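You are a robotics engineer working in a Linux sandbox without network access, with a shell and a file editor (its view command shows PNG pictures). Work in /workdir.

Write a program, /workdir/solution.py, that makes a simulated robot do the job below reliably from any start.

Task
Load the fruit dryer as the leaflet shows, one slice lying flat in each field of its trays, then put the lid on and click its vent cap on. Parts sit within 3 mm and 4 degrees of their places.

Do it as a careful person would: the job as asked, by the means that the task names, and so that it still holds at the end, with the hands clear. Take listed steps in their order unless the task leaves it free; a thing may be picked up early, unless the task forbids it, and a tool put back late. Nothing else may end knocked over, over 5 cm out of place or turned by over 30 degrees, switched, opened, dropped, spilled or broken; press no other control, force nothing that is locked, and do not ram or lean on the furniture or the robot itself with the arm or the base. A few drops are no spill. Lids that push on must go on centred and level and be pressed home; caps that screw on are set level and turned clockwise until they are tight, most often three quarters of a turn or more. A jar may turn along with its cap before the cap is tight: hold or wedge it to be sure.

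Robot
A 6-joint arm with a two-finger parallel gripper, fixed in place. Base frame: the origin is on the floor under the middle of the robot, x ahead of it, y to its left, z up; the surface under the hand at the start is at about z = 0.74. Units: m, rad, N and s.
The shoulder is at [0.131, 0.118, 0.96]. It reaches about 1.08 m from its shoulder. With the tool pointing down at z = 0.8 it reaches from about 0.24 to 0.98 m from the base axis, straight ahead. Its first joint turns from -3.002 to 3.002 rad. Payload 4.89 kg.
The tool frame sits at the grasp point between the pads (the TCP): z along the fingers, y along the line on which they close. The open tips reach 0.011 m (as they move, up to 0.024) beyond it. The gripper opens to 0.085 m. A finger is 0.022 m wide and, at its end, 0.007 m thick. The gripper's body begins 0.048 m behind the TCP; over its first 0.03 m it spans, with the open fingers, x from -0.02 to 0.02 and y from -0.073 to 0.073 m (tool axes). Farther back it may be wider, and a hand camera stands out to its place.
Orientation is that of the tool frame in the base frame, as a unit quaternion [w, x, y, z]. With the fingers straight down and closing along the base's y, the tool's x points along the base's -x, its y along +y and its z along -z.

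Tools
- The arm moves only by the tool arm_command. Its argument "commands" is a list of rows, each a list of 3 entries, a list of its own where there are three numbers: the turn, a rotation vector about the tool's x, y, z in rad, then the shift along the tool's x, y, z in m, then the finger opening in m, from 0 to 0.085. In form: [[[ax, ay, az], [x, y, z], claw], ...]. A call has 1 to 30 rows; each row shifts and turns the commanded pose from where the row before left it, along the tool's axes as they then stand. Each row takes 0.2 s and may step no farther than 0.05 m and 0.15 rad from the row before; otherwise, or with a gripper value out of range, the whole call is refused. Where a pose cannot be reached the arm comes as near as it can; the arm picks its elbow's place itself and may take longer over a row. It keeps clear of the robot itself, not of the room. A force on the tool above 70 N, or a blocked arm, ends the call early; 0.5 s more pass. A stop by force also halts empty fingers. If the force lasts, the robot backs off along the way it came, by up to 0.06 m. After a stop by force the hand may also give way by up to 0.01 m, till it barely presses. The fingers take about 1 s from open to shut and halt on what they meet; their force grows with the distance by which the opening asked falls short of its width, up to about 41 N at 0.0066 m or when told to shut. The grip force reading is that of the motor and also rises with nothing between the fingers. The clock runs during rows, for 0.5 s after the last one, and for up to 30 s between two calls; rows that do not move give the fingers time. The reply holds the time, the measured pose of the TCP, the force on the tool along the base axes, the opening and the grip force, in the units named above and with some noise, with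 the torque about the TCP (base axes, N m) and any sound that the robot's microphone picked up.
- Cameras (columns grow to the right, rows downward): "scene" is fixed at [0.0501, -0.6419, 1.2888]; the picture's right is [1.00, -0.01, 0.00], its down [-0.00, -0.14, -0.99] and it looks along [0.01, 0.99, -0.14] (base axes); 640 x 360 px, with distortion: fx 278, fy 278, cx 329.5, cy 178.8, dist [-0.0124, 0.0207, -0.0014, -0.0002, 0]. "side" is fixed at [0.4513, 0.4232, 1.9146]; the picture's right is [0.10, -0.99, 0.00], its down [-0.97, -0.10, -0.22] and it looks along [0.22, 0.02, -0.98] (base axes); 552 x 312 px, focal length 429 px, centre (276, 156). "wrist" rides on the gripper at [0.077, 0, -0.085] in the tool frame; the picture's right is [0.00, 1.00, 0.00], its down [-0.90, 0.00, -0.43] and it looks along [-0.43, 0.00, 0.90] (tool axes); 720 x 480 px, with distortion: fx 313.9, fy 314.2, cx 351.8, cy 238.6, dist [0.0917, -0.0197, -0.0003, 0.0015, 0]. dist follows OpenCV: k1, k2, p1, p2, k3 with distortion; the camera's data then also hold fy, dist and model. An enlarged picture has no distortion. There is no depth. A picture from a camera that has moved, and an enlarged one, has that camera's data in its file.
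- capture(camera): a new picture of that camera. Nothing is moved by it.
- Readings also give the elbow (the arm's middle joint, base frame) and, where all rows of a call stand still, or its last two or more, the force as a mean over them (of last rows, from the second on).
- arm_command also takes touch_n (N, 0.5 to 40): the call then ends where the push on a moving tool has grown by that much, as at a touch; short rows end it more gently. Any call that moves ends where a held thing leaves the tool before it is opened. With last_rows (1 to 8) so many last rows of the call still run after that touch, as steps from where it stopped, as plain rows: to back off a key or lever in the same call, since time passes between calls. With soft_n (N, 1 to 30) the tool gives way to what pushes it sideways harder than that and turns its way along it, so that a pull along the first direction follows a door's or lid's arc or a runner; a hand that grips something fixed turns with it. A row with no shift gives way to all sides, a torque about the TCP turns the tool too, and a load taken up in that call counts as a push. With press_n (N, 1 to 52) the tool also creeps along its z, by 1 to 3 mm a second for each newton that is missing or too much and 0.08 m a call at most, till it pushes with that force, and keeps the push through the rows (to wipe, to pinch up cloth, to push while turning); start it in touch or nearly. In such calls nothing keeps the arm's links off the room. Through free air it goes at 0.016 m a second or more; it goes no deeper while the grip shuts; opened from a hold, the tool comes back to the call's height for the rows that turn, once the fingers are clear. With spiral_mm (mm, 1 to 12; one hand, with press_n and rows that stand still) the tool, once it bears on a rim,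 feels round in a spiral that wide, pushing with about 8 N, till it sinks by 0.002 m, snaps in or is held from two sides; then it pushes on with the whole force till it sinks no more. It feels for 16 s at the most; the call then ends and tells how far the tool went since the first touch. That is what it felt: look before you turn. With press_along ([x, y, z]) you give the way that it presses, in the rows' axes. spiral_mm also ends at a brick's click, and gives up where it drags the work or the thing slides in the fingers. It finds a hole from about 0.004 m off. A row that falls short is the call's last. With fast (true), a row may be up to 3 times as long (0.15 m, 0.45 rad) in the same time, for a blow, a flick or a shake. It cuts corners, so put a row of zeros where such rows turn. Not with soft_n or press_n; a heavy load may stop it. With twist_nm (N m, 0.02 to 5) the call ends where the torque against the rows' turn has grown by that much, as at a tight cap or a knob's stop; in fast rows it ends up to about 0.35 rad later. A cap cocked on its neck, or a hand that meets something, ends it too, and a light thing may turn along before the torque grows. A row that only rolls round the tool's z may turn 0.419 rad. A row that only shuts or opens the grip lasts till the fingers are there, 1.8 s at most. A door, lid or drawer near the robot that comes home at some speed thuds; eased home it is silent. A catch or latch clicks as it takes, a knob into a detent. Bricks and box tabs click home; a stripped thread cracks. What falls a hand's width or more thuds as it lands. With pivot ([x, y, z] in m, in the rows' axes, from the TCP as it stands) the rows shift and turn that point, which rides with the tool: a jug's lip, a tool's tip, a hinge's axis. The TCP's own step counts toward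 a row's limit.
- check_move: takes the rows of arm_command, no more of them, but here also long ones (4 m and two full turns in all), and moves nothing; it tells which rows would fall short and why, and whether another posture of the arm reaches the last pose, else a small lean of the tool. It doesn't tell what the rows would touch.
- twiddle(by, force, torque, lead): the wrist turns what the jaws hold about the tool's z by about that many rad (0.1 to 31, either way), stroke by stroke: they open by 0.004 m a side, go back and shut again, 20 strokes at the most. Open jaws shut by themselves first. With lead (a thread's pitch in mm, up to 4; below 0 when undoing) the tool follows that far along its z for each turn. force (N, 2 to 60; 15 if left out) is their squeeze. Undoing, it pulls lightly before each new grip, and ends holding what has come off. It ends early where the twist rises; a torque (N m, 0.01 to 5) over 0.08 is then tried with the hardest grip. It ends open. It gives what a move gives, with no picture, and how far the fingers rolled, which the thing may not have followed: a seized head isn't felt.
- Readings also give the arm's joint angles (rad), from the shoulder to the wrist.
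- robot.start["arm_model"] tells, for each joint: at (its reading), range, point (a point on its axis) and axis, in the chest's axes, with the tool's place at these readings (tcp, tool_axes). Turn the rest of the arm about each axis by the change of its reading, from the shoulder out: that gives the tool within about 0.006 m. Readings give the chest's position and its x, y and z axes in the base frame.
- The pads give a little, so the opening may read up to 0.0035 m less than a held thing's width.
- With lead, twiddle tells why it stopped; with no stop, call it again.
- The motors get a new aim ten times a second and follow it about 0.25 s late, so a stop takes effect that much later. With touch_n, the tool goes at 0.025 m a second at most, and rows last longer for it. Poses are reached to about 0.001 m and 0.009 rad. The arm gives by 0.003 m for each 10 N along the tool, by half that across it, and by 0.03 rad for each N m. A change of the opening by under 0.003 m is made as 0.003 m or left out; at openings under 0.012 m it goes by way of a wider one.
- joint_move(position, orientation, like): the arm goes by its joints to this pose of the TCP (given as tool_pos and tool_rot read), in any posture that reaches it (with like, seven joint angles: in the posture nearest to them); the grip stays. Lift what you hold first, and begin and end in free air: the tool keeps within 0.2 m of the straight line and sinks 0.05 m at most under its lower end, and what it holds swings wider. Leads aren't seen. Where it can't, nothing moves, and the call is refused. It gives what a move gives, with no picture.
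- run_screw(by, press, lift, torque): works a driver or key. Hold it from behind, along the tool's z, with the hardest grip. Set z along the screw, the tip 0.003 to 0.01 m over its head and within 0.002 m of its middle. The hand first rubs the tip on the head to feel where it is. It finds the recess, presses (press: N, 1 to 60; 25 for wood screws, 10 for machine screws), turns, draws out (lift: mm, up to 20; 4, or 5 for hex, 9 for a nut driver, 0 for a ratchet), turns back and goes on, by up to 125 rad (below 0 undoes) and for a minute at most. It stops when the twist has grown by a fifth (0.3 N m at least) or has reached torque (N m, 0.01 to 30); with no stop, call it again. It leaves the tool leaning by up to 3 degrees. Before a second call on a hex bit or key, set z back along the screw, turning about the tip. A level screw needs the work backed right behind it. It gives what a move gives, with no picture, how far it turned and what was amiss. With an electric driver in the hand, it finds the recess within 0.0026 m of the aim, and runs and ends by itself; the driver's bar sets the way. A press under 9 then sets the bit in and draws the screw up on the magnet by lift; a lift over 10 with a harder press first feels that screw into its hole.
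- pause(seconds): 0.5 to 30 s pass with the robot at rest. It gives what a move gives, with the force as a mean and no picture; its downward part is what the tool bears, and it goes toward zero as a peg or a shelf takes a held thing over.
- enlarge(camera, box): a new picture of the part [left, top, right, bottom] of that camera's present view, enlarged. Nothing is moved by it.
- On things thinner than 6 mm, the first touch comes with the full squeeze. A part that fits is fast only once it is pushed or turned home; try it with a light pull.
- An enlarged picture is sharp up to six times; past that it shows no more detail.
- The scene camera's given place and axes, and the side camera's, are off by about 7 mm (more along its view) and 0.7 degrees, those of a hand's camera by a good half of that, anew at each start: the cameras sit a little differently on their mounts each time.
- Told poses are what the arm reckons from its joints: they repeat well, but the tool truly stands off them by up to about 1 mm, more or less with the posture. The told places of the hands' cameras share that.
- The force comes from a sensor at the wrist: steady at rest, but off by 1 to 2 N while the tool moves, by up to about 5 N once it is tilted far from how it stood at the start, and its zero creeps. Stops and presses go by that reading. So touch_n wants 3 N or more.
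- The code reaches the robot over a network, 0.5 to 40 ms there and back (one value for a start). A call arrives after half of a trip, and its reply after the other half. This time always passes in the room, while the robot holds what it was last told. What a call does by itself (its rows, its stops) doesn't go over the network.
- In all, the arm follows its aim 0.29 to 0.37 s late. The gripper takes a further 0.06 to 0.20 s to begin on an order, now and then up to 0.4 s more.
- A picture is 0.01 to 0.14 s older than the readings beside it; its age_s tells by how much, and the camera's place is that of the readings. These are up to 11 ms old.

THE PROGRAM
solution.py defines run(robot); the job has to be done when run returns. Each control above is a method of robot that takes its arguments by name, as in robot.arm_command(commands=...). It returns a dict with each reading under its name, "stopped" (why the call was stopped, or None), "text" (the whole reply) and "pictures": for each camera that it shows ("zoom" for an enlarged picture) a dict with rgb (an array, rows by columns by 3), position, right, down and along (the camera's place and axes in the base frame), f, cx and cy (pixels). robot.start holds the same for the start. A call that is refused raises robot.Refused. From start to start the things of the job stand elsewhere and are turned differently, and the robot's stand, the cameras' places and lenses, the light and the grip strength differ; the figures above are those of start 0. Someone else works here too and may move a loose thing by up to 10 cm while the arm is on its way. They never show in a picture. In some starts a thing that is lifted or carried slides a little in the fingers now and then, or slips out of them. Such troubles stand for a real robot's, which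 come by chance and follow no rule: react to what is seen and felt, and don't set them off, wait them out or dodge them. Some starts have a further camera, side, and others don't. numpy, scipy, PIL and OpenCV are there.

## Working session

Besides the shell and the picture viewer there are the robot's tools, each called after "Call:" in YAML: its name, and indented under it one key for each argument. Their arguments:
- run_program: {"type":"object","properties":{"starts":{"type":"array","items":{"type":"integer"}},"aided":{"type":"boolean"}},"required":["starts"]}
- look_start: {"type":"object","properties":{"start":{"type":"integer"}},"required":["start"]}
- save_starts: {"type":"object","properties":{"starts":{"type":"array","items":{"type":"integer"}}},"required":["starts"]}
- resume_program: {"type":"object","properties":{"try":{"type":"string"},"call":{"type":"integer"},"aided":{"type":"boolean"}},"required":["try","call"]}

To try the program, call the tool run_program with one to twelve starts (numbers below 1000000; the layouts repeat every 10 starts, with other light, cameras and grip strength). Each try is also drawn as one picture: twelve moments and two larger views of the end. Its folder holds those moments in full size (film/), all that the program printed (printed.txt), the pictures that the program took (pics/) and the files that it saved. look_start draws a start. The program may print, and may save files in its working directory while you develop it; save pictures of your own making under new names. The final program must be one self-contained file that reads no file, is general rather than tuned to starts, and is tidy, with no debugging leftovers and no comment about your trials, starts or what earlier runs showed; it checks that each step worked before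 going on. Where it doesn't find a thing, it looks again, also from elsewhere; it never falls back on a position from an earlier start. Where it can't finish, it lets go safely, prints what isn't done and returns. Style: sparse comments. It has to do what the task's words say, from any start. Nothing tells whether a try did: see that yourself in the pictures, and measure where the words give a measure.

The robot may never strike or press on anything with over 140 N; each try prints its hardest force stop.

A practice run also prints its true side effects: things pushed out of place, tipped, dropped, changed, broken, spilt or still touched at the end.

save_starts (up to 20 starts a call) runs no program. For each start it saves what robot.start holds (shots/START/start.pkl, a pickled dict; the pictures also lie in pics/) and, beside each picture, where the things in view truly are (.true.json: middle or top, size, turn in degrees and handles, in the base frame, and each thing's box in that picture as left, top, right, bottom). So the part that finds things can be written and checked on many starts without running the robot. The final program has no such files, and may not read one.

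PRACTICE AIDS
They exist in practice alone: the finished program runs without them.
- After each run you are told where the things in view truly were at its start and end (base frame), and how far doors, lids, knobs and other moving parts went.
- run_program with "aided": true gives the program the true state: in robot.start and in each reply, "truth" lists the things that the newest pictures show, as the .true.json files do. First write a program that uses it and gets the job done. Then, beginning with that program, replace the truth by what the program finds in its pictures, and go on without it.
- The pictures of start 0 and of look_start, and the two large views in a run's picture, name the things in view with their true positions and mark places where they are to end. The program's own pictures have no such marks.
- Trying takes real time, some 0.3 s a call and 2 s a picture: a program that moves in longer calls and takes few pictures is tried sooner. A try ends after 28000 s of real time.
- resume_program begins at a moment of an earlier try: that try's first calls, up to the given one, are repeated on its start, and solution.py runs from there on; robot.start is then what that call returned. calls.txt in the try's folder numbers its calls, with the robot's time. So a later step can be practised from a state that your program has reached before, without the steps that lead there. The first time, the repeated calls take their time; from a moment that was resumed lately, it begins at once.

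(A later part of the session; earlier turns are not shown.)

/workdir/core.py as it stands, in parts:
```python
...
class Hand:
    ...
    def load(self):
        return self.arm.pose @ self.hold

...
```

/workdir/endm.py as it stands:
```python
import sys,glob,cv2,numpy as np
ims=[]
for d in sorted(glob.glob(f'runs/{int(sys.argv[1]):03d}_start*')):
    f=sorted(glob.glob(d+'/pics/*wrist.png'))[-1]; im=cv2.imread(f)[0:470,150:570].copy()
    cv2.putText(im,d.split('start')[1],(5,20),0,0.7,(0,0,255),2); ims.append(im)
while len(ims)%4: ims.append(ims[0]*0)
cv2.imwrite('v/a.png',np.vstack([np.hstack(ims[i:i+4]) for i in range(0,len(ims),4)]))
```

```bash
cd /workdir && cat src/f_bench.py src/d_things.py; ls runs/043_start466706; cat runs/043_start466706/printed.txt; sed -n 325,400p runs/043_start466706/calls.txt | cut -c1-220
```

```text
# ---------------------------------------------------------------- the table

CAMERA_AT = np.array([0.077, 0.0, -0.085])
GAZE = np.array([-0.2, 0.0, 0.98])
ANY_YAW = np.arange(0, np.pi, 0.05)


class Bench:
    """Where the hand camera has last seen the dryer and the loose things."""

    def __init__(self, robot, arm):
        self.robot, self.arm = robot, arm
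        self.mount, self.balance = np.eye(4), np.ones(3)
        self.table, self.base = 0.74, None
        self.stack, self.laid, self.board = [], [], []
        self.loose = {kind: [] for kind in KINDS}
        self.homes = {kind: [] for kind in KINDS}
        self.askew = 0.0

    def seat(self, number):
        """The pose of the part that lies on that many others above the base."""
        return raised(self.base, BASE_HEIGHT + number * TRAY_PITCH)

    @property
    def top(self):
        return self.seat(len(self.stack) - 1)

    def field(self, place):
        return self.top @ level((*place, FLOOR))

    @property
    def cruise(self):
        """A height at which the tool, and what it holds, clears everything."""
        return self.table + BASE_HEIGHT + LIP + len(self.stack) * TRAY_PITCH + 0.055

    def blocks(self):
        blocks = [part_block(self.base, BASE_HEIGHT + (len(self.stack) - 1) * TRAY_PITCH)]
        blocks += blocks_of(self.stack[-1], self.top) if self.stack else [part_block(self.base, BASE_HEIGHT + LIP)]
        return blocks + self.board + [block for kind, pose in self.things() for block in blocks_of(kind, pose)]

    def blocks_above(self, pose):
        return [block for block in self.blocks() if top_of(block) > pose[2, 3] + 0.005]

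    def things(self):
        return self.laid + [(kind, pose) for kind, poses in self.loose.items() for pose in poses]

    def relief(self, margin=0.0):
        return Relief(self.table, self.blocks(), margin)

    def on_stack(self, pose):
        return clearance(pose[None, :3, 3] * (1, 1, 0), [part_block(self.base, 0)]) < 0

    def in_sight(self, pose, view):
        dryer = part_block(self.base, BASE_HEIGHT + len(self.stack) * TRAY_PITCH)
        return clearance(np.linspace(pose[:3, 3], view.pose[:3, 3], 40), [dryer]) > 0

    def lies_free(self, kind, pose):
        """Whether a thing lies flat on the table, or a slice on the board, with room to take it."""
        grounds = [self.table] + [top_of(block) for block in self.board if kind in SLICES]
        room = clearance(carry(pose, body_of(kind)), self.blocks_above(pose))
        return (tilt_of(pose) < (0.12 if KINDS[kind].radius else 0.04)
                and min(abs(pose[2, 3] - ground) for ground in grounds) < 0.004
                and room > (0.005 if KINDS[kind].radius else -0.003))

    def capture(self):
        return {**self.arm.reply, **self.robot.capture(camera='wrist')}

    def look(self):
        return View(self.capture(), self.mount, self.balance)

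    def go_to_see(self, point, distance, yaw=0.0, lean=0.0):
        """Far out, the hand leans more, and then turns to face outward."""
        outward = wrap(np.arctan2(point[1], point[0]) - yaw)
        for share, lean in product(np.linspace(0, 1, 6), np.arange(lean, 1.0, 0.05)):
            rotation = pointing(yaw + share * outward + self.askew, lean)
            pose = frame(point - rotation @ (distance * GAZE + CAMERA_AT), rotation)
            if self.arm.reaches(pose):
                break
        self.arm.travel(self.arm.drawn_in(pose), self.cruise)

    def look_at(self, point, distance, yaw=0.0):
        self.go_to_see(point, distance, yaw)
        return self.look()

    def sweep(self):
        """Views of the table all round the robot, those near the dryer first."""
        spots = [(0.8, 0.5), (0.6, 0.25), (0.62, 0.85), (0.92, 0.9), (0.9, 0.15), (0.62, -0.35), (0.9, -0.35)]
        for radius, bearing in spots if self.base is None else spots[:5]:
            yield self.look_at(radius * heading(bearing) + self.table * UP, 0.42, bearing)

    def facing(self):
        """The yaw at which the camera looks across the dryer, away from the robot."""
        bearing = bearing_of(self.base)
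        return bearing + wrap(yaw_of(self.base) + np.pi / 2 - bearing, np.pi)

    def base_in(self, view):
        score, place = view.scan(GRILLE, self.table, count=1)[0]
        if score > 0.6:
            return view.scan(BASE, self.table, ANY_YAW, place[:3, 3], 0.008, count=1)[0][1]
        return None

    def find_base(self):
        self.base = None
        for view in self.sweep():
            self.base = self.base_in(view)
            if self.base is not None:
                return self.calibrate()
        raise Mishap('the dryer is not in sight')

    def calibrate(self):
        """Fits the camera's place on the hand, and the base, to views from several sides."""
        replies, facing = [], self.facing()
        for aside, distance, yaw, lean in ((0, 0.19, 1.3, 0), (0.16, 0.27, 0, 0), (0, 0.26, 0, 0.35),
                                           (-0.16, 0.27, 0, 0), (0, 0.19, -1.3, 0), (0, 0.19, 0, 0), (0, 0.3, 0, 0)):
            self.go_to_see(self.seat(0)[:3, 3] + aside * heading(facing + np.pi / 2), distance, facing + yaw, lean)
            replies.append(self.capture())
        views = [View(reply, np.eye(4), self.balance) for reply in replies]
        fits = [fit(view, BASE, self.base, np.array([0.01, 0.01, 0.006, 0.02, 0.02, 0.04]), 0.014) for view in views]
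        if min(found.support for found in fits) < 0.6:
            raise Mishap('the dryer is not where it was')
        traces = [view.trace(BASE, found.pose, 0.0012)[0] for view, found in zip(views, fits)]

        def misfits(values):
            mount, base = altered(np.eye(4), values[:6]), altered(self.base, values[6:])
            return [view.misfit(trace, base, view.told @ mount) for view, trace in zip(views, traces)]

        leeway = np.r_[[0.005] * 3, [0.015] * 3, [0.02] * 3, 0.0005, 0.0005, 0.1]
        values, _ = solve(lambda values: np.concatenate(misfits(values)), np.zeros(12), leeway, (30, 10, 3, 1, 1, 1))
        if max(np.median(np.abs(errors)) for errors in misfits(values)) > 0.9:
            raise Mishap('the views of the dryer disagree')
        self.mount, self.table = altered(np.eye(4), values[:6]), self.table + values[8]
        self.base = level(self.base[:3, 3] + values[6:9], yaw_of(self.base) + values[11])
        plate = views[-1].colour(carry(self.base, outline(0.016, BASE_HEIGHT, ANY)[:, :3]))
        grey = np.median(plate, axis=0)
        self.balance = self.balance * grey.mean() / grey
        self.find_knob([View(reply, self.mount, self.balance) for reply in replies])

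    def find_knob(self, views):
        front = list(product(np.arange(-0.1, 0.1, 0.003), [-HALF_WIDTH - 0.008], np.arange(0.012, 0.05, 0.003)))
        sides = [self.base, self.base @ level((0, 0, 0), np.pi)]
        shares = [max(teal(view.colour(carry(side, front))) for view in views
                      if carry(np.linalg.inv(side), view.pose[:3, 3])[1] < 0.2) for side in sides]
        if max(shares) < 0.01:
            raise Mishap('the knob of the dryer is not in sight')
        self.base = sides[np.argmax(shares)]

    def follow_stack(self, view, anywhere=True):
        """Measures the dryer anew by its topmost part. Tells whether the view shows it."""
        kind = self.stack[-1] if self.stack else None
        rise = self.top[2, 3] - self.table if kind else 0.0

        def check(guess):
            if kind:
                return measure(view, kind, guess, LYING)
            found = fit(view, BASE, guess, LYING, 0.0031)
            return found.pose if found.support > 0.7 else None

        pose = check(raised(self.base, rise))
        if pose is None and anywhere:
            yaws = yaw_of(self.base) + np.arange(-12, 13) * 0.05
            guess = (view.scan(KINDS[kind].outline, self.table + rise, yaws, self.base[:3, 3], 0.16, 1)[0][1]
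                     if kind else self.base_in(view))
            pose = None if guess is None else check(alike(guess, self.base))
        if pose is not None:
            self.base = level((*pose[:2, 3], self.table), yaw_of(pose))
        return pose is not None

    def view_stack(self):
        """A view from above that shows the dryer where it now stands."""
        self.arm.opening = OPEN
        for distance, yaw in ((0.24, 0), (0.36, 0), (0.24, 0), (0.3, 0.7), (0.24, 0), (0.3, -0.7), (0.24, 0)):
            before = self.base
            view = self.look_at(raised(self.seat(len(self.stack)), LIP)[:3, 3], distance, self.facing() + yaw)
            if self.follow_stack(view) and apart(before, self.base) < 0.02 and distance < 0.3:
                return view
        raise Mishap('the dryer is not where it was')

    def note(self, view, kind):
        """Brings the loose things of a kind up to date with a view, and lists those in it."""
        round_one, found = KINDS[kind].radius, []
        spacing = 0.04 if round_one else 0.14
        places = view.scan(KINDS[kind].outline, self.table + BOARD_HEIGHT * (kind in SLICES),
                           (0.0,) if round_one else ANY_YAW, count=10 if round_one else 4)
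        for score, guess in places:
            if score < (0.25 if round_one else 0.3) or kind == 'lid' and roughness(view, guess) > 1.3:
                continue
            pose = measure(view, kind, guess, LYING)
            if kind == 'tray' and pose is not None and slatted(view, pose) < 0.8:
                continue
            if pose is not None and self.in_sight(pose, view) and all(apart(pose, other) > spacing for other in found):
                found.append(pose)
        self.loose[kind] = found + [old for old in self.loose[kind] if all(apart(old, new) > spacing for new in found)]
        return found

    def forget(self, kind, pose):
        self.loose[kind] = [other for other in self.loose[kind] if apart(other, pose) > 0.02]

    def survey(self):
        for view in self.sweep():
            for kind in KINDS:
                self.note(view, kind)
        self.homes = {kind: self.homes[kind] or list(self.loose[kind]) for kind in KINDS}
        self.board = [Block(level((*home[:2, 3], self.table), yaw_of(self.base)), 0.045, 0.045, BOARD_HEIGHT, 0.01)
                      for fruit in SLICES for home in self.homes[fruit]]

    def hint(self, kind):
        """Where a loose thing of this kind was last seen, the nearest to the robot; None if nowhere."""
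        if not self.loose[kind]:
            self.survey()
        return min(self.loose[kind], key=range_of, default=None)

    def note_laid(self, view):
        """Finds the kind and pose of each slice that lies in the topmost tray."""
        known, self.laid = self.laid, []
        for fruit in SLICES:
            for score, guess in view.scan(SLICE_OUTLINES[fruit], self.top[2, 3] + FLOOR,
                                          around=self.base[:3, 3], within=0.13, count=8):
                if score > 0.25 and self.on_stack(guess):
                    pose = measure(view, fruit, guess, LYING)
                    if pose is not None and all(apart(pose, other) > 0.04 for _, other in self.laid):
                        self.laid.append((fruit, pose))
        self.laid += [(fruit, pose) for fruit, pose in known
                      if has_flesh(view, fruit, pose) and all(apart(pose, other) > 0.02 for _, other in self.laid)]

    def views_round(self, pose, distance):
        point = np.r_[pose[:2, 3], self.table + (self.cruise - self.table) * 0.3]
        for yaw, lean in ((1.3, 0.3), (0, 0.3), (-1.3, 0.3), (0, -0.2)):
            self.go_to_see(point, distance, bearing_of(pose) + yaw, lean)
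            yield self.look()

    def find_stray(self, kind, near):
        """The pose, however it is tilted, of a thing that was lost near there."""
        def hunt(views, around):
            return Hunt(list(views), kind, self.things(), self.relief(-0.002)).run(around)

        distance, enough = (0.33, 0.5) if KINDS[kind].radius else (0.42, 0.42)
        for swept in (False, True):
            found, score = hunt(self.sweep() if swept else self.views_round(near, distance), near)
            if swept or score > 0.15 and apart(found, near) > 0.1:
                found, score = hunt(self.views_round(found, 0.33), found)
            if score > enough:
                return found
        raise Mishap(f'the {kind} is not in sight')


# ---------------------------------------------------------------- the loose things

# outline: edges to scan for; edges: to fit; support: the share of them that has to be found;
# floor and contact: the heights that the finger tips stay above and that the pads aim at;
# thickness: between the pads; play: the gap a side.
Kind = namedtuple('Kind', 'outline edges support height radius floor contact thickness play')
KINDS = {
    'tray': Kind(TRAY_RIM, TRAY, 0.6, TRAY_PITCH + LIP, None, FLOOR + 0.0015, 0.019, SPINE_WIDTH, 0.012),
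    'lid': Kind(LID_FRAME, LID, 0.6, GLASS_TOP, None, GLASS_TOP + 0.0005, 0.028, 2 * NECK_RADIUS, 0.009),
    'cap': Kind(CAP, CAP, 0.6, CAP_HEIGHT, CAP_RADIUS, 0.0, 0.012, 2 * CAP_RADIUS, 0.009),
    **{fruit: Kind(SLICE_OUTLINES[fruit], SLICES[fruit], 0.65 if fruit == 'pineapple' else 0.5, SLICE_HEIGHT,
                   radius, 0.0012, 0.007, 2 * radius - 0.0028, 0.0075)
       for fruit, radius in SLICE_RADIUS.items()},
}
# The first opening to try on a slice, counted from its thickness, and the force that is enough to hold it.
SOFT_GRIPS = {'pineapple': (0.0012, 0.7), 'orange': (0.0018, 0.15), 'kiwi': (0.0016, 0.2)}
# The support needed where a thing lies in the fingers.
HELD_SUPPORT = {'tray': 0.6, 'lid': 0.4, 'cap': 0.6, **dict.fromkeys(SLICES, 0.68)}


def blocks_of(kind, pose):
    if kind == 'tray':
        return tray_blocks(pose)
    if kind == 'lid':
        return [part_block(pose, GLASS_TOP), round_block(pose, NECK_RADIUS, NECK_TOP)]
    return [round_block(pose, KINDS[kind].radius, KINDS[kind].height)]


def body_of(kind):
    """Points on those faces of a thing that may come to bear on something."""
    shape = KINDS[kind]
    if shape.radius:
        return np.vstack([rings([shape.radius], (0, shape.height), 16), rings([shape.radius / 2], [0], 6)])
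    return np.array(list(product(np.linspace(-1, 1, 9) * (HALF_LENGTH - 0.002),
                                 np.linspace(-1, 1, 7) * (HALF_WIDTH - 0.002), [0])))


def measure(view, kind, guess, leeway, reach=0.006, held=False):
    """The pose of a thing of this kind near the guess, or None if there is none."""
    if KINDS[kind].radius:
        leeway = leeway * (1, 1, 1, 1, 1, 0.001)
    if kind == 'tray':
        view = view.without_fruit()
    fits = [fit(view, KINDS[kind].edges * np.r_[1, narrowed, [1] * 10], guess, leeway, reach)
            for narrowed in ((0.99, 0.96) if held and kind in SLICES else (1,))]
    if kind in OTHER_LOOKS and fits[0].support < 0.9:
        fits.append(fit(view, OTHER_LOOKS[kind], guess, leeway, reach))
    found = max(fits, key=lambda each: each.support)
    if kind == 'tray' and found.support > 0.25:
        slip = max(SLAT_PITCH * np.arange(-3, 4),
                   key=lambda slip: in_step(view, found.pose @ level((slip, 0, 0))) - 0.2 * bool(slip))
        if slip:
            found = fit(view, TRAY, found.pose @ level((slip, 0, 0)), leeway, 0.003)
        if in_step(view, found.pose) < 0.6:
            return None
        if found.support > 0.3 and slatted(view, found.pose) > 0.85:
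            return found.pose
    if found.support < (HELD_SUPPORT[kind] if held else KINDS[kind].support) or found.spread > 0.003:
        return None
    if kind in SLICES and not has_flesh(view, kind, found.pose):
        return None
    if kind == 'cap' and teal(view.colour(carry(found.pose, rings((0.012, 0.016), [CAP_HEIGHT])))) < 0.4:
        return None
    return found.pose


calls.txt
film
film.png
pics
printed.txt
solution.py
Looking again: the cap does not lie in the fingers as it should
Looking again: a move was cut short: stopped in row 19: the arm was blocked (forearm on something outside); the commanded pose is now the measured one
Looking again: a move was cut short: out of reach
Looking again: the fingers met something above the cap
Looking again: the cap is out of reach
Looking again: the cap is out of reach
Looking again: the cap is out of reach
Looking again: the cap is out of reach
Looking again: the cap is out of reach
Looking again: the cap is out of reach
Looking again: the cap is out of reach
Looking again: the cap is out of reach
Looking again: the cap is out of reach
Looking again: the cap is out of reach
Looking again: the cap is out of reach
Looking again: the cap is out of reach
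Looking again: the cap is out of reach
Looking again: the cap is out of reach
Looking again: the cap is out of reach
Looking again: the cap is out of reach
Looking again: the cap is out of reach
Looking again: the cap is out of reach
Looking again: the cap is out of reach
Looking again: the cap is out of reach
Looking again: the cap is out of reach
Not done: put the cap on, click the cap home
325 603.5 s arm_command
326 605.0 s arm_command
327 605.0 s capture
328 611.0 s arm_command
329 611.0 s capture
330 612.3 s arm_command
331 613.6 s arm_command
332 615.5 s arm_command
333 622.2 s arm_command
334 623.9 s arm_command
335 624.0 s capture
336 626.5 s arm_command
337 626.5 s capture
338 629.4 s arm_command
339 629.4 s capture
340 632.4 s arm_command
341 632.4 s capture
342 640.6 s arm_command
343 640.6 s capture
344 642.8 s arm_command
345 642.8 s capture
346 644.9 s arm_command
347 645.0 s capture
348 647.1 s arm_command
349 647.1 s capture
350 658.9 s arm_command
351 660.0 s arm_command
352 661.7 s arm_command
353 663.2 s arm_command
354 666.5 s arm_command
355 666.5 s capture
356 668.6 s arm_command
357 668.7 s capture
358 670.8 s arm_command
359 670.8 s capture
360 673.0 s arm_command
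361 673.0 s capture
362 684.6 s arm_command
363 685.7 s arm_command
364 687.6 s arm_command
365 689.1 s arm_command
366 692.4 s arm_command
367 692.4 s capture
368 694.5 s arm_command
369 694.5 s capture
370 696.7 s arm_command
371 696.7 s capture
372 698.8 s arm_command
373 698.9 s capture
374 711.8 s arm_command
375 713.7 s arm_command
376 714.8 s arm_command
377 716.9 s arm_command
378 718.4 s arm_command
379 721.7 s arm_command
380 721.7 s capture
381 724.2 s arm_command
382 724.2 s capture
383 726.2 s arm_command
384 726.2 s capture
385 728.1 s arm_command
386 728.1 s capture
387 736.2 s arm_command
388 737.1 s arm_command
389 739.7 s arm_command
390 739.7 s capture
391 742.2 s arm_command
392 742.2 s capture
393 744.2 s arm_command
394 744.2 s capture
395 746.1 s arm_command
396 746.1 s capture
397 753.7 s arm_command
398 754.6 s arm_command
399 757.7 s arm_command
400 757.7 s capture
```

```bash
cd /workdir && python endm.py 43
```

```text
(no output)
```

View /workdir/v/a.png

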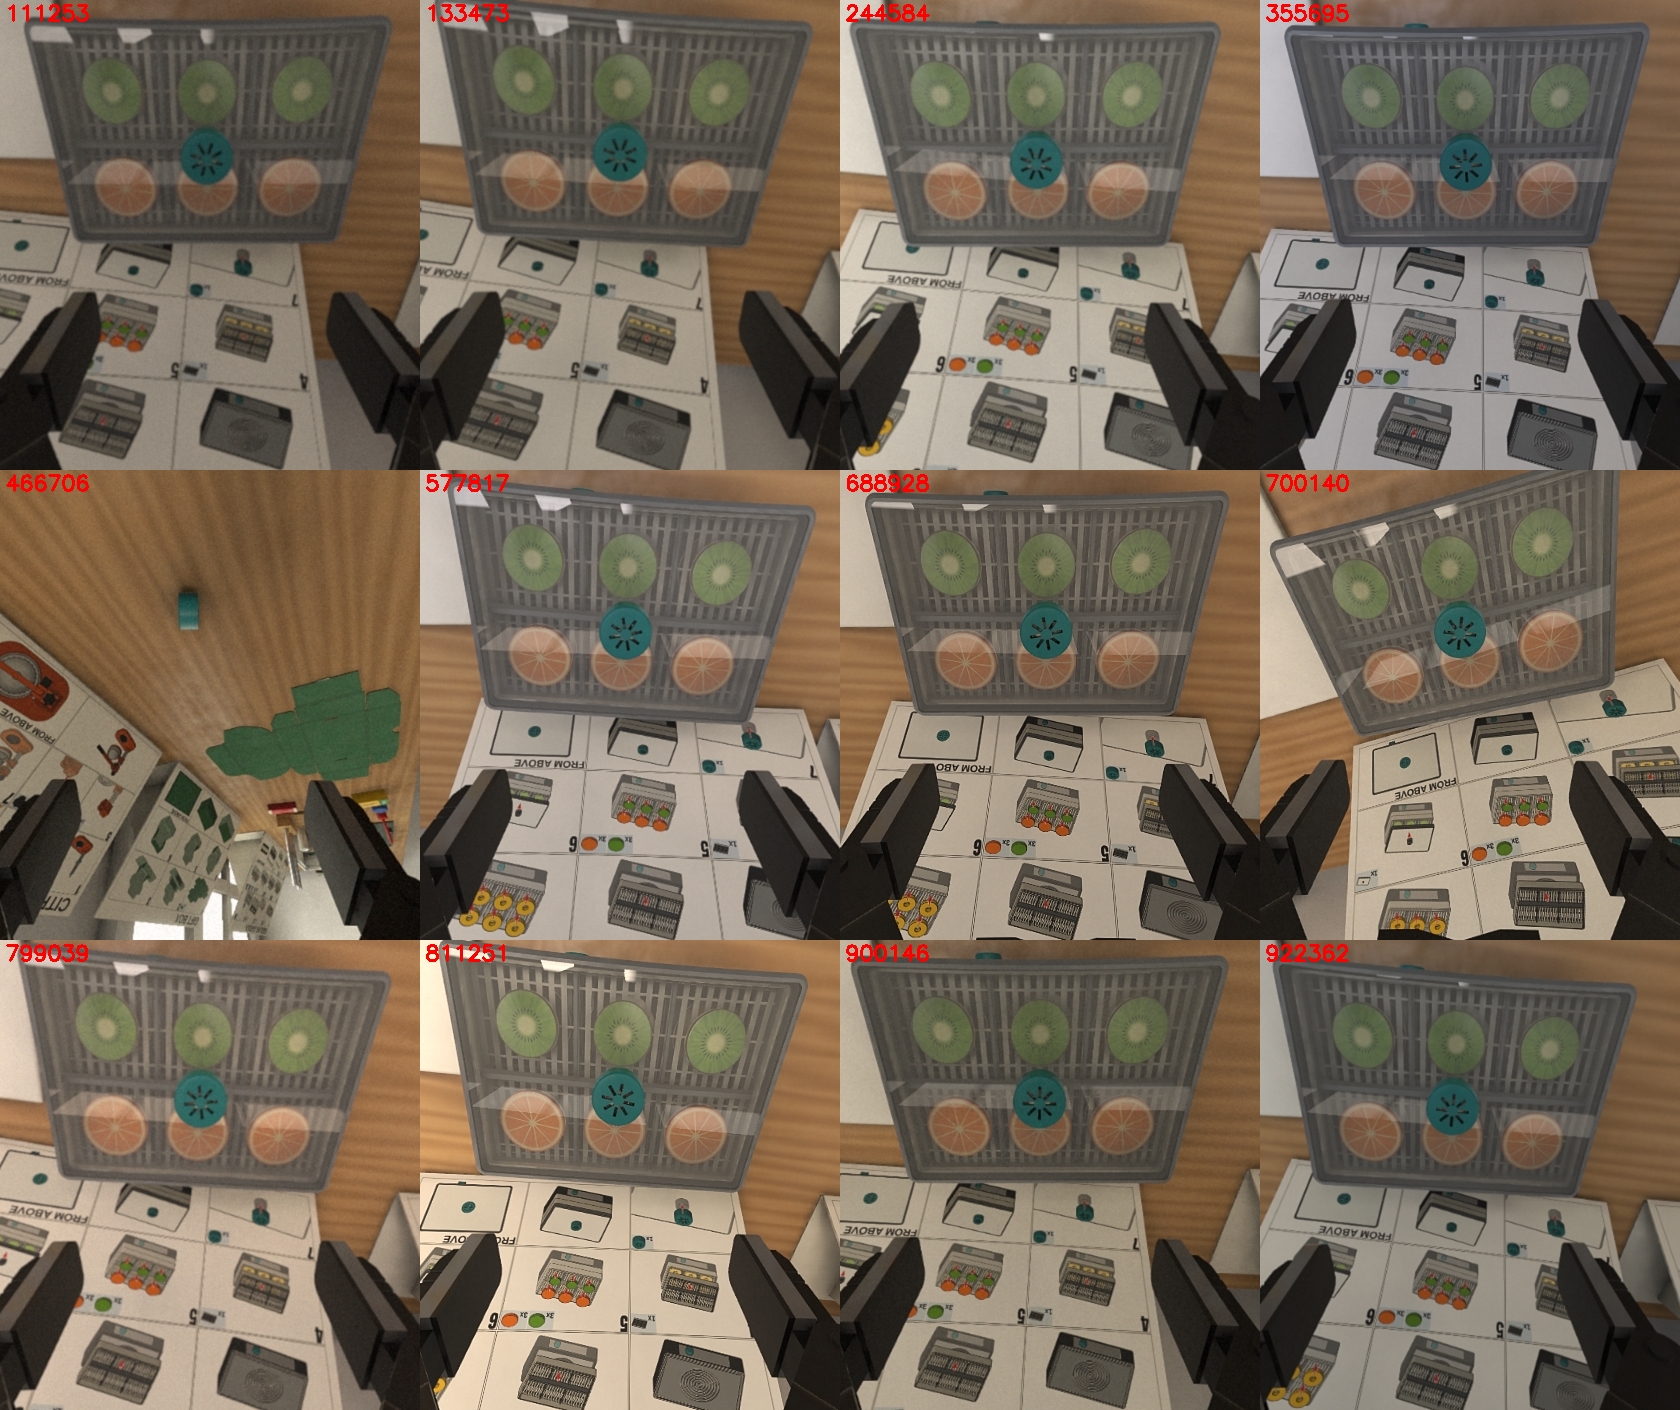

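View /workdir/runs/043_start466706/film.png

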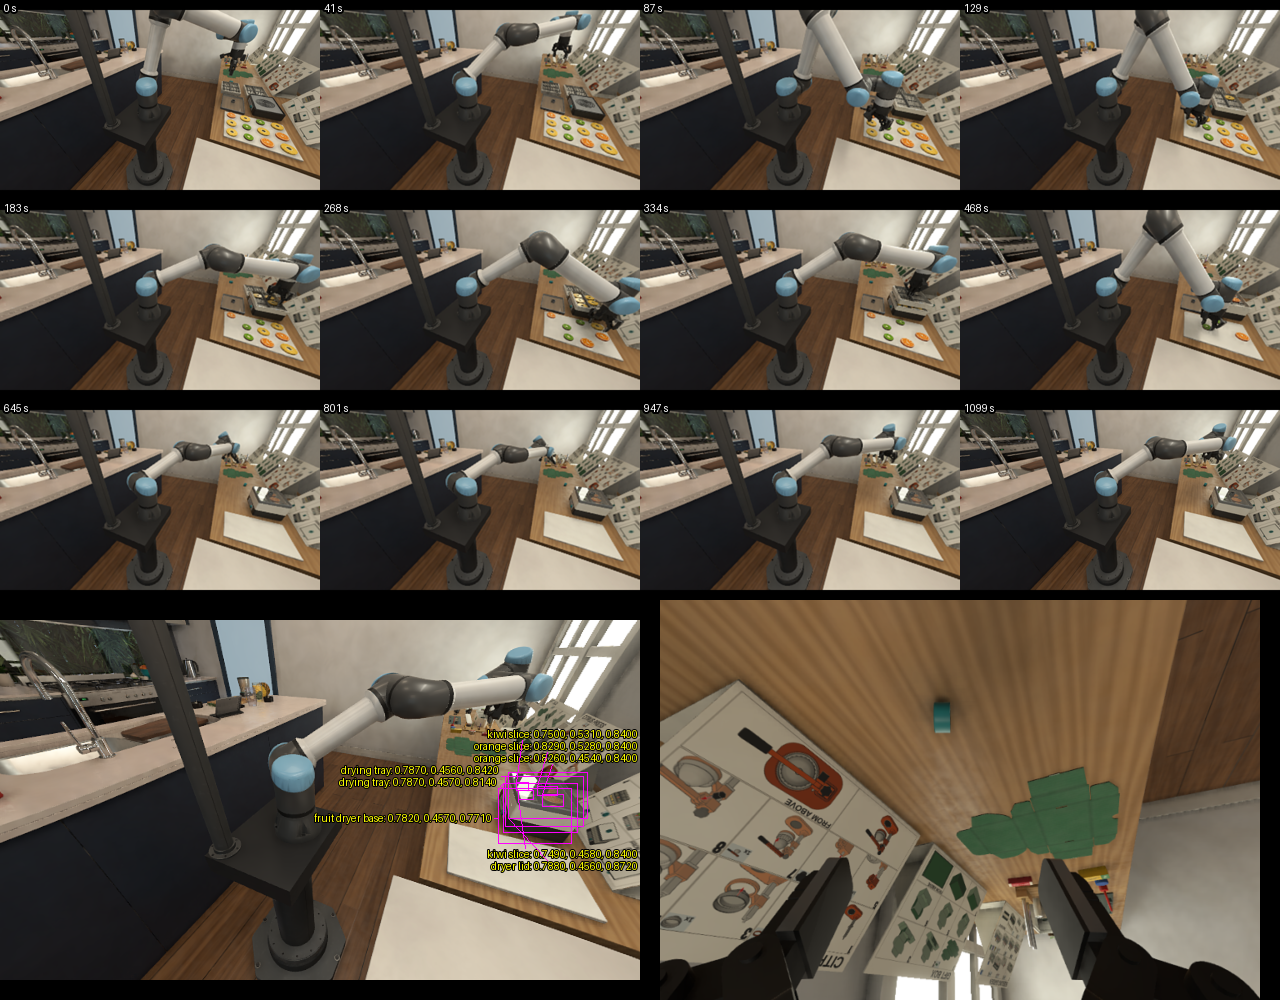

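```bash
cd /workdir && ls runs/043_start688928 runs/043_start688928/film; ls runs | tail -15; python - <<'E'
import pickle
s=pickle.load(open('shots/6/start.pkl','rb'))
print(s.keys()); print(s['arm_model']); print(s['elbow'], s['joint angles'], s['chest position'])
E
```

```text
runs/043_start688928:
calls.txt
film
film.png
pics
printed.txt
solution.py

runs/043_start688928/film:
00_0s.png
01_28s.png
02_57s.png
03_98s.png
04_128s.png
05_163s.png
06_207s.png
07_268s.png
08_334s.png
09_465s.png
10_573s.png
11_681s.png
042_start5
042_start7
042_start8
043_start111253
043_start133473
043_start244584
043_start355695
043_start466706
043_start577817
043_start688928
043_start700140
043_start799039
043_start811251
043_start900146
043_start922362
dict_keys(['stopped', 'text', 'time_s', 'tool_pos', 'tool_rot', 'ft_force', 'moment', 'width', 'gripper_force', 'joint angles', 'elbow', 'chest position', 'chest axes', 'pictures', 'arm_model'])
{'at': [-0.07575, -0.00646, 0.0, 1.75545, 1.75091, 1.57027, -0.07714], 'range': [[-2.96706, 2.96706], [-1.65806, 1.95477], [0.0, 0.0], [0.03491, 2.86234], [-1.15192, 4.76475], [-2.96706, 2.96706], [-3.05433, 3.05433]], 'point': [[0.06, 0.0, 0.0], [0.0704, 0.1376, 0.0], [0.0704, 0.1376, 0.0], [0.0578, 0.0072, 0.425], [0.4425, -0.022, 0.3555], [0.4521, 0.1046, 0.3555], [0.552, 0.0971, 0.2557]], 'axis': [[0.0, 0.0, 1.0], [0.0757, 0.9971, 0.0], [0.0, 0.0, 0.0], [0.0757, 0.9971, 0.0], [-0.0757, -0.9971, 0.0], [-0.9971, 0.0757, -0.0019], [0.002, 0.0004, -1.0]], 'slides': [False, False, False, False, False, False, False], 'tcp': [0.5523, 0.0971, 0.1136], 'tool_axes': [[-1.0, -0.0014, -0.002], [-0.0014, 1.0, 0.0004], [0.002, 0.0004, -1.0]]}
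[0.0582, 0.007, 1.385] [-0.075, -0.007, 0.0, 1.756, 1.751, 1.571, -0.077] [0.0, -0.0002, 0.96]
```

```bash
cd /workdir && cat dbg.py; echo ------; cat x_skip.py; echo ------; cat x_drop.py; echo -----; cat x_far.py; echo ----; cat build.py; ls runs/043_start466706/pics | sed -n 160,200p; cat runs/043_start466706/pics/090_wrist.json
```

```text
# ======== debugging wrapper
import pickle as _pk, time as _tm, functools as _ft, traceback as _tb
_LOG = open('log.txt', 'w')
def _ps(p):
    if isinstance(p, Fit): return f'{_ps(p.pose)} sup {p.support:.2f} sp {p.spread*1e3:.2f}'
    if isinstance(p, np.ndarray) and p.shape == (4, 4): return f'[{p[0,3]:.4f} {p[1,3]:.4f} {p[2,3]:.4f} y{np.degrees(yaw_of(p)):.1f} t{np.degrees(tilt_of(p)):.1f}]'
    if isinstance(p, np.ndarray): return str(p.round(4).tolist()) if p.size < 7 else '~'
    if isinstance(p, (list, tuple)): return '(' + ' '.join(map(_ps, p[:3])) + ')'
    if isinstance(p, (float, np.floating)): return f'{p:.4f}'
    if isinstance(p, View): return f'V{getattr(p, "n", "")}'
    if isinstance(p, (Job, Bench, Arm, Hand, Hunt, Relief, dict, np.random.Generator)) or callable(p) or hasattr(p, '__next__'): return ''
    return str(p)
_D = [0]; _N = dict(pic=0, call=0)
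def _log(*a): print('  ' * _D[0] + ' '.join(map(str, a)), file=_LOG, flush=True)
def _wrap(f, enter=True):
    @_ft.wraps(f)
    def g(*a, **k):
        head = f.__name__ + ' ' + ' '.join(map(_ps, a))
        if enter: _log('>', head)
        _D[0] += 1
        try: r = f(*a, **k)
        except Exception as e:
            _D[0] -= 1; _log('!', f.__name__, repr(e)); raise
        _D[0] -= 1
        if r is not None or not enter: _log('<', f.__name__ if enter else head, '=', _ps(r))
        return r
    return g
for _c, _skip in ((Job, ('postures', 'advance', 'field_posture', 'seated', 'nearest_field')), (Hand, ('roomiest', 'route', 'hover', 'carry_over', 'choose_grasp')), (Bench, ('seat', 'blocks', 'blocks_above', 'on_stack', 'capture', 'look', 'go_to_see', 'look_at', 'sweep', 'facing', 'forget', 'field', 'things', 'relief', 'views_round', 'hint', 'note'))):
    for _n, _f in list(vars(_c).items()):
        if callable(_f) and not _n.startswith('_') and _n not in _skip: setattr(_c, _n, _wrap(_f))
Arm.lower = _wrap(Arm.lower, False)
_fit = fit
def fit(view, model, guess, leeway, reach=0.006):
    r = _fit(view, model, guess, leeway, reach)
    if r.support > 0.35 or _D[0] < 4: _log('fit', _ps(view), len(model), _ps(guess), '->', _ps(r))
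    return r
_hinit, _hrun = Hunt.__init__, Hunt.run
def _hi(self, views, kind, things, relief):
    _hinit(self, views, kind, things, relief); self.things = things
def _hr(self, near):
    t = _tm.process_time(); r = _hrun(self, near); ns = [v.n for v in self.views]
    m = np.array([self.marks(r[0][None], i) for i in range(len(ns))])[..., 0]
    _pk.dump(dict(ns=ns, kind=self.kind, things=self.things, blocks=_B[0], near=near, found=r), open(f'h{ns[0]:03d}.pkl', 'wb'))
    c = carry(r[0], UP * {'tray': 0.0165, 'lid': 0.018}.get(self.kind, self.shape.height / 2))
    T = [(np.linalg.norm(x['centre'] - c), x['centre'], x['tilt']) for x in _T[0] if self.kind in x['name']]
    _log('HUNT', self.kind, ns, _ps(r[0]), r[1], 'marks', m.T.round(2).tolist(), 'truth', _ps(min(T)) if T else '', 'cpu', round(_tm.process_time() - t))
    return r
Hunt.__init__, Hunt.run = _hi, _hr
_B, _T = [None], [[]]
_rinit = Relief.__init__
def _ri(self, table, blocks, margin=0.0):
    _rinit(self, table, blocks, margin); _B[0] = (table, [tuple(b) for b in blocks], margin)
Relief.__init__ = _ri
_vinit = View.__init__
def _vi(self, reply, mount, balance):
    _vinit(self, reply, mount, balance); self.n = reply.get('n')
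    _pk.dump((mount, balance), open(f'm{self.n:03d}.pkl', 'wb'))
View.__init__ = _vi
_KNOWN = ('time_s', 'tool_pos', 'tool_rot', 'ft_force', 'moment', 'width', 'gripper_force', 'joint angles', 'elbow', 'chest position', 'chest axes', 'joints allow', 'mean force')
class _Spy:
    def __init__(s, r): s.r = r; s.start = r.start; s.Refused = r.Refused; s.last = r.start; s.truth = {}
    def __getattr__(s, name):
        def call(**k):
            r = getattr(s.r, name)(**k); _N['call'] += 1
            if name == 'capture':
                _N['pic'] += 1; r['n'] = _N['pic']; _T[0] = r.get('truth') or []
                d = {**{k: v for k, v in s.last.items() if k != 'pictures'}, **r}
                p = dict(d['pictures']['wrist']); p['rgb'] = cv2.imencode('.png', p['rgb'])[1]; d['pictures'] = {'wrist': p}
                _pk.dump(d, open(f'p{r["n"]:03d}.pkl', 'wb'))
                _log(f'#{_N["call"]} PIC {r["n"]}')
            else:
                s.last = r
                extra = [l for l in r['text'].split('\n') if not l.startswith(_KNOWN)]
                _log(f'#{_N["call"]} t{r["time_s"]} n{len(k.get("commands", []))}', r['tool_pos'], 'F', r['ft_force'], 'w', r['width'], r['gripper_force'], *[e[:110] for e in extra])
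            return r
        return call
_run = run
def run(robot):
    t = _tm.time()
    try: _run(_Spy(robot))
    except Exception: _log(_tb.format_exc()); print(_tb.format_exc()[-600:])
    print('calls', _N, 'real', round(_tm.time() - t), 'cpu', round(_tm.process_time()))
------
LEAFLET[:] = [{}, {}]
_P.update(tray=0.0, lid=0.3, cap=0.95); _MAX.update(lid=1, cap=4); _LATE = 0.45
------

# ---- practice drops
_P = dict(pineapple=0.25, orange=0.5, kiwi=0.5, tray=0.0, lid=0.0, cap=0.0)
_MAX = dict(pineapple=3, orange=2, kiwi=2, tray=2, lid=2, cap=2)
_LATE = 0.45
_ARM = [None]; _CNT = {}
_RND = np.random.default_rng(int(_tm.time() * 1e6) % 2**31)
_carry_to = Hand.carry_to
def _ct(self, target):
    k = self.held
    if _RND.random() < _P[k] and _CNT.get(k, 0) < _MAX[k]:
        _CNT[k] = _CNT.get(k, 0) + 1; _ARM[0] = (k, self.arm.width)
    return _carry_to(self, target)
Hand.carry_to = _ct
_ga = _Spy.__getattr__
def _ga2(s, name):
    f = _ga(s, name)
    if name != 'arm_command' or _ARM[0] is None: return f
    def call(commands, **k):
        kind, w = _ARM[0]; _ARM[0] = None; n = len(commands); op = commands[0][2]
        i = int(_RND.uniform(_LATE, 1) * n) - 1
        rows = commands[:i] + [[a, b, w + 0.016] for a, b, _ in commands[i:i + 3]]
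        rows = (rows + [[[0, 0, 0], [0, 0, 0], w + 0.016]] * 3)[:min(i + 4, 30)]
        _log('DROP', kind, i, n)
        r = f(commands=rows, **k)
        if not r['stopped']:
            r = f(commands=[[[0, 0, 0], [0, 0, 0], op]])
            r['stopped'] = 'the held thing left the tool'
        return r
    return call
_Spy.__getattr__ = _ga2
-----

# ---- practice: shove the far tray outward before it is drawn near
_draw_near = Job.draw_near
_FAR = [True]
def _dn(self, tray):
    if _FAR[0]:
        _FAR[0] = False
        arm, bench = self.arm, self.bench
        bench.forget('tray', tray)
        blocks = bench.blocks_above(tray)
        for _ in range(10):
            shift = _RND.uniform(0.07, 0.1) * heading(_RND.uniform(-0.3, 1.2))
            try: pose = self.wall_grasp(tray, [shift], blocks)
            except Mishap: continue
            _log('SHOVE', shift.round(3))
            arm.opening = 0.025
            arm.travel(raised(pose, 0.05), bench.cruise); arm.lower(pose); arm.grip(0.0)
            arm.move(shifted(pose, shift), step=0.015); arm.grip(0.025)
            break
        bench.loose['tray'].append(tray)
    return _draw_near(self, tray)
Job.draw_near = _dn
----
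import sys,glob
src=''.join(open(f).read() for f in sorted(glob.glob('src/[a-y]_*.py'))).rstrip()+'\n'
open('core.py','w').write(src)
extra=''.join(open(f).read() for f in sys.argv[1:])
open('solution.py','w').write(src+extra)
359_wrist.png
364_wrist.json
364_wrist.png
366_wrist.json
366_wrist.png
368_wrist.json
368_wrist.png
371_wrist.json
371_wrist.png
374_wrist.json
374_wrist.png
380_wrist.json
380_wrist.png
382_wrist.json
382_wrist.png
384_wrist.json
384_wrist.png
386_wrist.json
386_wrist.png
388_wrist.json
388_wrist.png
390_wrist.json
390_wrist.png
393_wrist.json
393_wrist.png
395_wrist.json
395_wrist.png
401_wrist.json
401_wrist.png
403_wrist.json
403_wrist.png
405_wrist.json
405_wrist.png
407_wrist.json
407_wrist.png
414_wrist.json
414_wrist.png
416_wrist.json
416_wrist.png
418_wrist.json
418_wrist.pngcat: runs/043_start466706/pics/090_wrist.json: No such file or directory
```

```bash
cd /workdir && cat src/e_hunt.py; grep -n "class View" -A60 src/b_vis.py
```

```text
class Hunt:
    """Seeks the pose of a fallen thing that best explains several views."""

    def __init__(self, views, kind, things, relief):
        self.views, self.kind, self.relief = views, kind, relief
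        self.shape, self.body = KINDS[kind], body_of(kind)
        self.known = [pose for each, pose in things if each == kind]
        self.taken = np.array([carry(pose, self.shape.height / 2 * UP) for pose in self.known] + [-UP])
        edges = self.shape.edges
        if kind == 'tray':
            edges = edges[edges[:, 2] != FLOOR]
        if kind == 'lid':
            # Only its neck tells the lid from the rim of a tray.
            edges = np.vstack([NECK] * 6 + [edges])
        self.edges = edges[::len(edges) // (40 if self.shape.radius else 130)]
        self.random = np.random.default_rng(0)
        if self.shape.radius:
            self.skin = self.skin_of()
            self.evidence = [self.evidence_in(view) for view in views]

    def skin_of(self):
        """Points on the coloured faces, with normals as long as their share of a face's area."""
        radius, height = self.shape.radius, self.shape.height
        face = rings(radius * np.array([0.5, 0.75, 0.92]), [0], 14)
        points = [face, face + height * UP]
        normals = [np.tile(side * UP / len(face), (len(face), 1)) for side in (-1, 1)]
        if self.kind == 'cap':
            points.append(rings([radius], height * np.array([0.1, 0.5, 0.9]), 14))
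            normals.append(points[-1] * (1, 1, 0) * 2 * height / radius ** 2 / len(face))
        return np.vstack(points), np.vstack(normals)

    def evidence_in(self, view):
        """1 for the thing's colour, -1 for another, 0 where its colour is pale or accounted for."""
        unexplained = copy(view)
        unexplained.clear = view.clear.copy()
        for pose in self.known:
            unexplained.hide(carry(pose, self.body))
        rich, pale = (cv2.morphologyEx(np.uint8(view.coloured(self.kind, share)), cv2.MORPH_CLOSE, np.ones((5, 5)))
                      for share in (1.0, 0.35))
        return np.float32(rich * unexplained.clear) - (1 - pale) * view.clear

    @staticmethod
    def pick(image, pixels):
        height, width = image.shape[:2]
        x, y = (np.clip(pixels[..., i] + 0.5, 0, size - 1).astype(int) for i, size in enumerate((width, height)))
        return image[y, x]

    def blur(self, reach):
        """Prepares each view's edge directions, as doubled angles, at that scale."""
        self.directions = []
        for view in self.views:
            sigma = max(500 * reach, 0.8)
            lab = cv2.GaussianBlur(view.lab, (0, 0), sigma)
            dx, dy = (cv2.Sobel(lab, cv2.CV_32F, i, 1 - i, scale=sigma / 8) for i in (1, 0))
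            size = (dx * dx + dy * dy).sum(2) + 1.0
            self.directions.append(((dx + 1j * dy) ** 2).sum(2) * view.clear / size)

    def marks(self, poses, index):
        """How well the edges, and the colours, of the thing in each pose agree with one view."""
        view, edges = self.views[index], self.edges
        camera = view.pose[:3, 3]
        eye = np.einsum('ni,nij->nj', camera - poses[:, :3, 3], poses[:, :3, :3])
        way = eye / np.linalg.norm(eye, axis=1, keepdims=True)
        slant = np.clip((eye @ edges[:, 3:6].T - (edges[:, :3] * edges[:, 3:6]).sum(1)) / eye[:, 2:], -8, 8)
        points = carry_all(poses, edges[:, :3])
        pixels = view.project(points)
        along = view.project(carry_all(poses, edges[:, :3] + 1e-3 * np.cross(UP, edges[:, 3:6]))) - pixels
        turned = np.exp(-2j * np.arctan2(along[..., 1], along[..., 0]))
        due = (slant >= edges[:, 9]) & (slant < edges[:, 10])
        strength = -(self.pick(self.directions[index], pixels) * turned).real * ~self.relief.hides(points, camera)
        weight = 0.8 if self.kind == 'cap' else np.maximum(way[:, 2], 0)
        edge_mark = weight * (strength * due).sum(1) / (due.sum(1) + 1)
        if not self.shape.radius:
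            return edge_mark, 0 * edge_mark
        points = carry_all(poses, self.skin[0])
        area = np.maximum(way @ self.skin[1].T, 0) * ~self.relief.hides(points, camera)
        halo = view.project(carry_all(poses, rings([1.35 * self.shape.radius], [self.shape.height / 2], 14)))
        spill = np.abs(way[:, 2]) * np.maximum(self.pick(self.evidence[index], halo), 0).mean(1)
        return edge_mark, (area * self.pick(self.evidence[index], view.project(points))).sum(1) - spill

    def score(self, poses):
        scores = []
        for some in np.array_split(poses, len(poses) // 2000 + 1):
            marks = np.mean([self.marks(some, index) for index in range(len(self.views))], axis=0)
            sunk = np.clip(self.relief.depth(carry_all(some, self.body)) - 0.006, 0, 0.01).mean(1)
            scores.append(marks.sum(0) - 100 * sunk - self.is_known(some))
        return np.concatenate(scores)

    def is_known(self, poses):
        middles = carry_all(poses, self.shape.height / 2 * UP[None])
        return np.linalg.norm(middles - self.taken, axis=2).min(1) < 0.008

    def scatter(self, poses, shift, angle):
        poses = poses.copy()
        turns = Rotation.from_rotvec(self.random.normal(size=(len(poses), 3)) * angle).as_matrix()
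        poses[:, :3, :3] = turns @ poses[:, :3, :3]
        poses[:, :3, 3] += self.random.normal(size=(len(poses), 3)) * shift
        return poses

    def let_down(self, poses):
        poses[:, 2, 3] += self.relief.depth(carry_all(poses, self.body)).max(1)
        return poses

    def settled(self, poses):
        """The poses, tipped until they lie as low as they can."""
        for angle in np.geomspace(0.4, 0.04, 24):
            trials = self.let_down(self.scatter(poses, 0, angle * (1 - UP)))
            poses = np.where(trials[:, 2:3, 3:] < poses[:, 2:3, 3:], trials, poses)
        return poses

    def guesses(self, near):
        if not self.shape.radius:
            poses = np.tile(level(near[:3, 3], yaw_of(near)), (30000, 1, 1))
            return np.vstack([self.let_down(self.scatter(poses, 0.05, 0.25)),
                              self.settled(self.let_down(self.scatter(poses[:15000], 0.09, 0.25)))])
        points = near[:3, 3] + self.random.uniform(-0.6, 0.6, (300000, 3))
        points[:, 2] += self.relief.depth(points) + self.random.uniform(0.005, 0.04, len(points))
        spots = [cv2.blur(each, (9, 9)).clip(-0.3, 1) - cv2.blur(each, (121, 121)).clip(0, 1) for each in self.evidence]
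        votes = sum(self.pick(spot, view.project(points)) for view, spot in zip(self.views, spots))
        votes -= 2 * np.linalg.norm(points - near[:3, 3], axis=1) + 9 * (np.abs(np.hypot(*points.T[:2]) - 0.75) > 0.35)
        poses = np.tile(np.eye(4), (12000, 1, 1))
        poses[:, :3, :3] = Rotation.random(len(poses), random_state=0).as_matrix()
        poses[:, :3, 3] = np.repeat(points[np.argsort(-votes)[:1500]], 8, 0) - self.shape.height / 2 * poses[:, :3, 2]
        return poses

    def run(self, near):
        """The best pose that small random changes lead to, and its score."""
        poses = self.guesses(near)
        for keep, reach in ((120, 0.008), (60, 0.006), (30, 0.004), (16, 0.002), (8, 0.001), (4, 0.0005)):
            self.blur(reach)
            poses = poses[np.argsort(-self.score(poses))[:keep]]
            for _ in range(4):
                count = 1800 // keep
                trials = self.scatter(np.repeat(poses, count, 0), reach / 2, reach / (self.shape.radius or 0.16))
                trials[::count] = poses
                poses = trials[self.score(trials).reshape(keep, count).argmax(1) + count * np.arange(keep)]
        scores = self.score(poses)
        pose = self.facing(self.polish(poses[scores.argmax()]), UP)
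        if self.kind == 'cap' and self.hollow_on_top(pose):
            pose = self.flipped(pose)
        return pose, scores.max() - self.is_known(pose[None])[0]

    def flipped(self, pose):
        return pose @ frame(self.shape.height * UP, turn((np.pi, 0, 0)))

    def hollow_on_top(self, pose):
        """Whether the cap is dark within its rim at the end that the pose takes for its top."""
        votes = 0
        for view, (side, reading) in product(self.views, ((1, pose), (-1, self.flipped(pose)))):
            face, camera = carry(reading, CAP_HEIGHT * UP[None]), view.pose[:3, 3]
            inner, rim = (view.colour(carry(reading, rings(radii, [CAP_HEIGHT])))
                          for radii in ((0.004, 0.008, 0.012), (0.017,)))
            if teal(rim) > 0.4 and len(inner) > 40 and not self.relief.hides(face, camera).any():
                squareness = (camera - face[0]) @ reading[:3, 2] / np.linalg.norm(camera - face)
                votes += side * max(squareness - 0.1, 0) * (0.65 - np.median(inner[:, 1]) / np.median(rim[:, 1]))
        return votes > 0

    def facing(self, pose, way):
        """A round thing's pose, read so that its upper face is the one that looks that way."""
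        return self.flipped(pose) if self.shape.radius and pose[:3, 2] @ way < 0 else pose

    def polish(self, pose):
        """Least squares on the edges that the views show close to the pose."""
        for reach in (0.003, 0.003, 0.002, 0.0012):
            sights = []
            for view in self.views:
                camera = view.pose[:3, 3]
                shown = self.facing(pose, camera - pose[:3, 3])
                edges = self.shape.edges[~self.relief.hides(carry(shown, self.shape.edges[:, :3]), camera)]
                sights.append((view, view.trace(edges, shown, reach)[0], np.linalg.inv(pose) @ shown))
            if sum(len(trace.model) for _, trace, _ in sights) < 30:
                break
            change, _ = solve(lambda change: np.concatenate([view.misfit(trace, altered(pose, change) @ side)
                                                             for view, trace, side in sights]),
                              np.zeros(6), LOOSE / 4, np.maximum(reach * np.array([600, 400, 250]), 0.6))
            pose = altered(pose, change)
        return pose


94:class View:
95-    """One picture of the hand camera."""
96-
97-    def __init__(self, reply, mount, balance):
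98-        picture = reply['pictures']['wrist']
99-        self.tool, self.told = tool_pose(reply), camera_pose(picture)
100-        self.pose = self.told @ mount
101-        self.focal = np.array([picture['f'], picture.get('fy', picture['f'])])
102-        self.centre = np.array([picture['cx'], picture['cy']])
103-        self.dist = picture.get('dist', np.zeros(5))
104-        rgb = picture['rgb'].astype(np.float32) * np.float32(balance)
105-        self.clear = np.zeros(rgb.shape[:2], np.uint8)
106-        self.clear[3:-3, 3:-3] = 1
107-        for hull in hand_hulls(reply['width']):
108-            self.hide(carry(self.tool, hull))
109-        self.rgb = rgb * np.float32(0.6 / max(np.percentile(rgb[self.clear > 0].mean(1), 85), 1))
110-        self.lab = cv2.cvtColor(np.clip(self.rgb, 0, 1), cv2.COLOR_RGB2Lab)
111-        smooth = cv2.GaussianBlur(self.lab, (0, 0), 0.8)
112-        self.slopes = [cv2.Sobel(smooth, cv2.CV_32F, dx, 1 - dx, scale=1 / 8) for dx in (1, 0)]
113-
114-    def project(self, points, pose=None):
115-        pose = self.pose if pose is None else pose
116-        local = (points - pose[:3, 3]) @ pose[:3, :3]
117-        x, y = np.moveaxis(local[..., :2] / np.maximum(local[..., 2:], 1e-3), -1, 0)
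118-        k1, k2, p1, p2, k3 = self.dist
119-        r2 = np.minimum(x * x + y * y, 2.5)
120-        gain = 1 + r2 * (k1 + r2 * (k2 + r2 * k3))
121-        bent = np.stack([x * gain + 2 * p1 * x * y + p2 * (r2 + 2 * x * x),
122-                         y * gain + 2 * p2 * x * y + p1 * (r2 + 2 * y * y)], -1)
123-        return np.clip(bent * self.focal + self.centre, -5000, 5000)
124-
125-    def coloured(self, kind, share=1.0):
126-        """Where the picture has the hue of a fruit or of the cap, and that share of its richness."""
127-        red, yellow = np.moveaxis(tint(cv2.GaussianBlur(self.rgb, (0, 0), 1)), -1, 0)
128-        least, most, richness = COLOURS[kind]
129-        hue = np.degrees(np.arctan2(yellow, red)) % 360
130-        return (hue > least) & (hue < most) & (np.hypot(red, yellow) > share * richness)
131-
132-    def without_fruit(self):
133-        flesh = np.any([self.coloured(fruit) for fruit in SLICES], axis=0).astype(np.uint8)
134-        flesh = cv2.morphologyEx(flesh, cv2.MORPH_OPEN, np.ones((7, 7)))
135-        view = copy(self)
136-        view.clear = self.clear * (1 - cv2.dilate(flesh, np.ones((7, 7))))
137-        return view
138-
139-    def hide(self, points):
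140-        first, second = np.triu_indices(len(points))
141-        pixels = self.project((points[first] + points[second]) / 2)
142-        hull = cv2.convexHull(pixels.round().astype(np.int32))
143-        cv2.fillConvexPoly(self.clear, hull, 0)
144-        cv2.polylines(self.clear, [hull], True, 0, 5)
145-
146-    @staticmethod
147-    def sample(image, pixels):
148-        grid = pixels.astype(np.float32)
149-        if not grid.size:
150-            return np.zeros(grid.shape[:-1] + image.shape[2:], image.dtype)
151-        if grid.ndim == 2:
152-            return cv2.remap(image, grid[None], None, cv2.INTER_LINEAR)[0]
153-        return cv2.remap(image, grid, None, cv2.INTER_LINEAR)
154-
```

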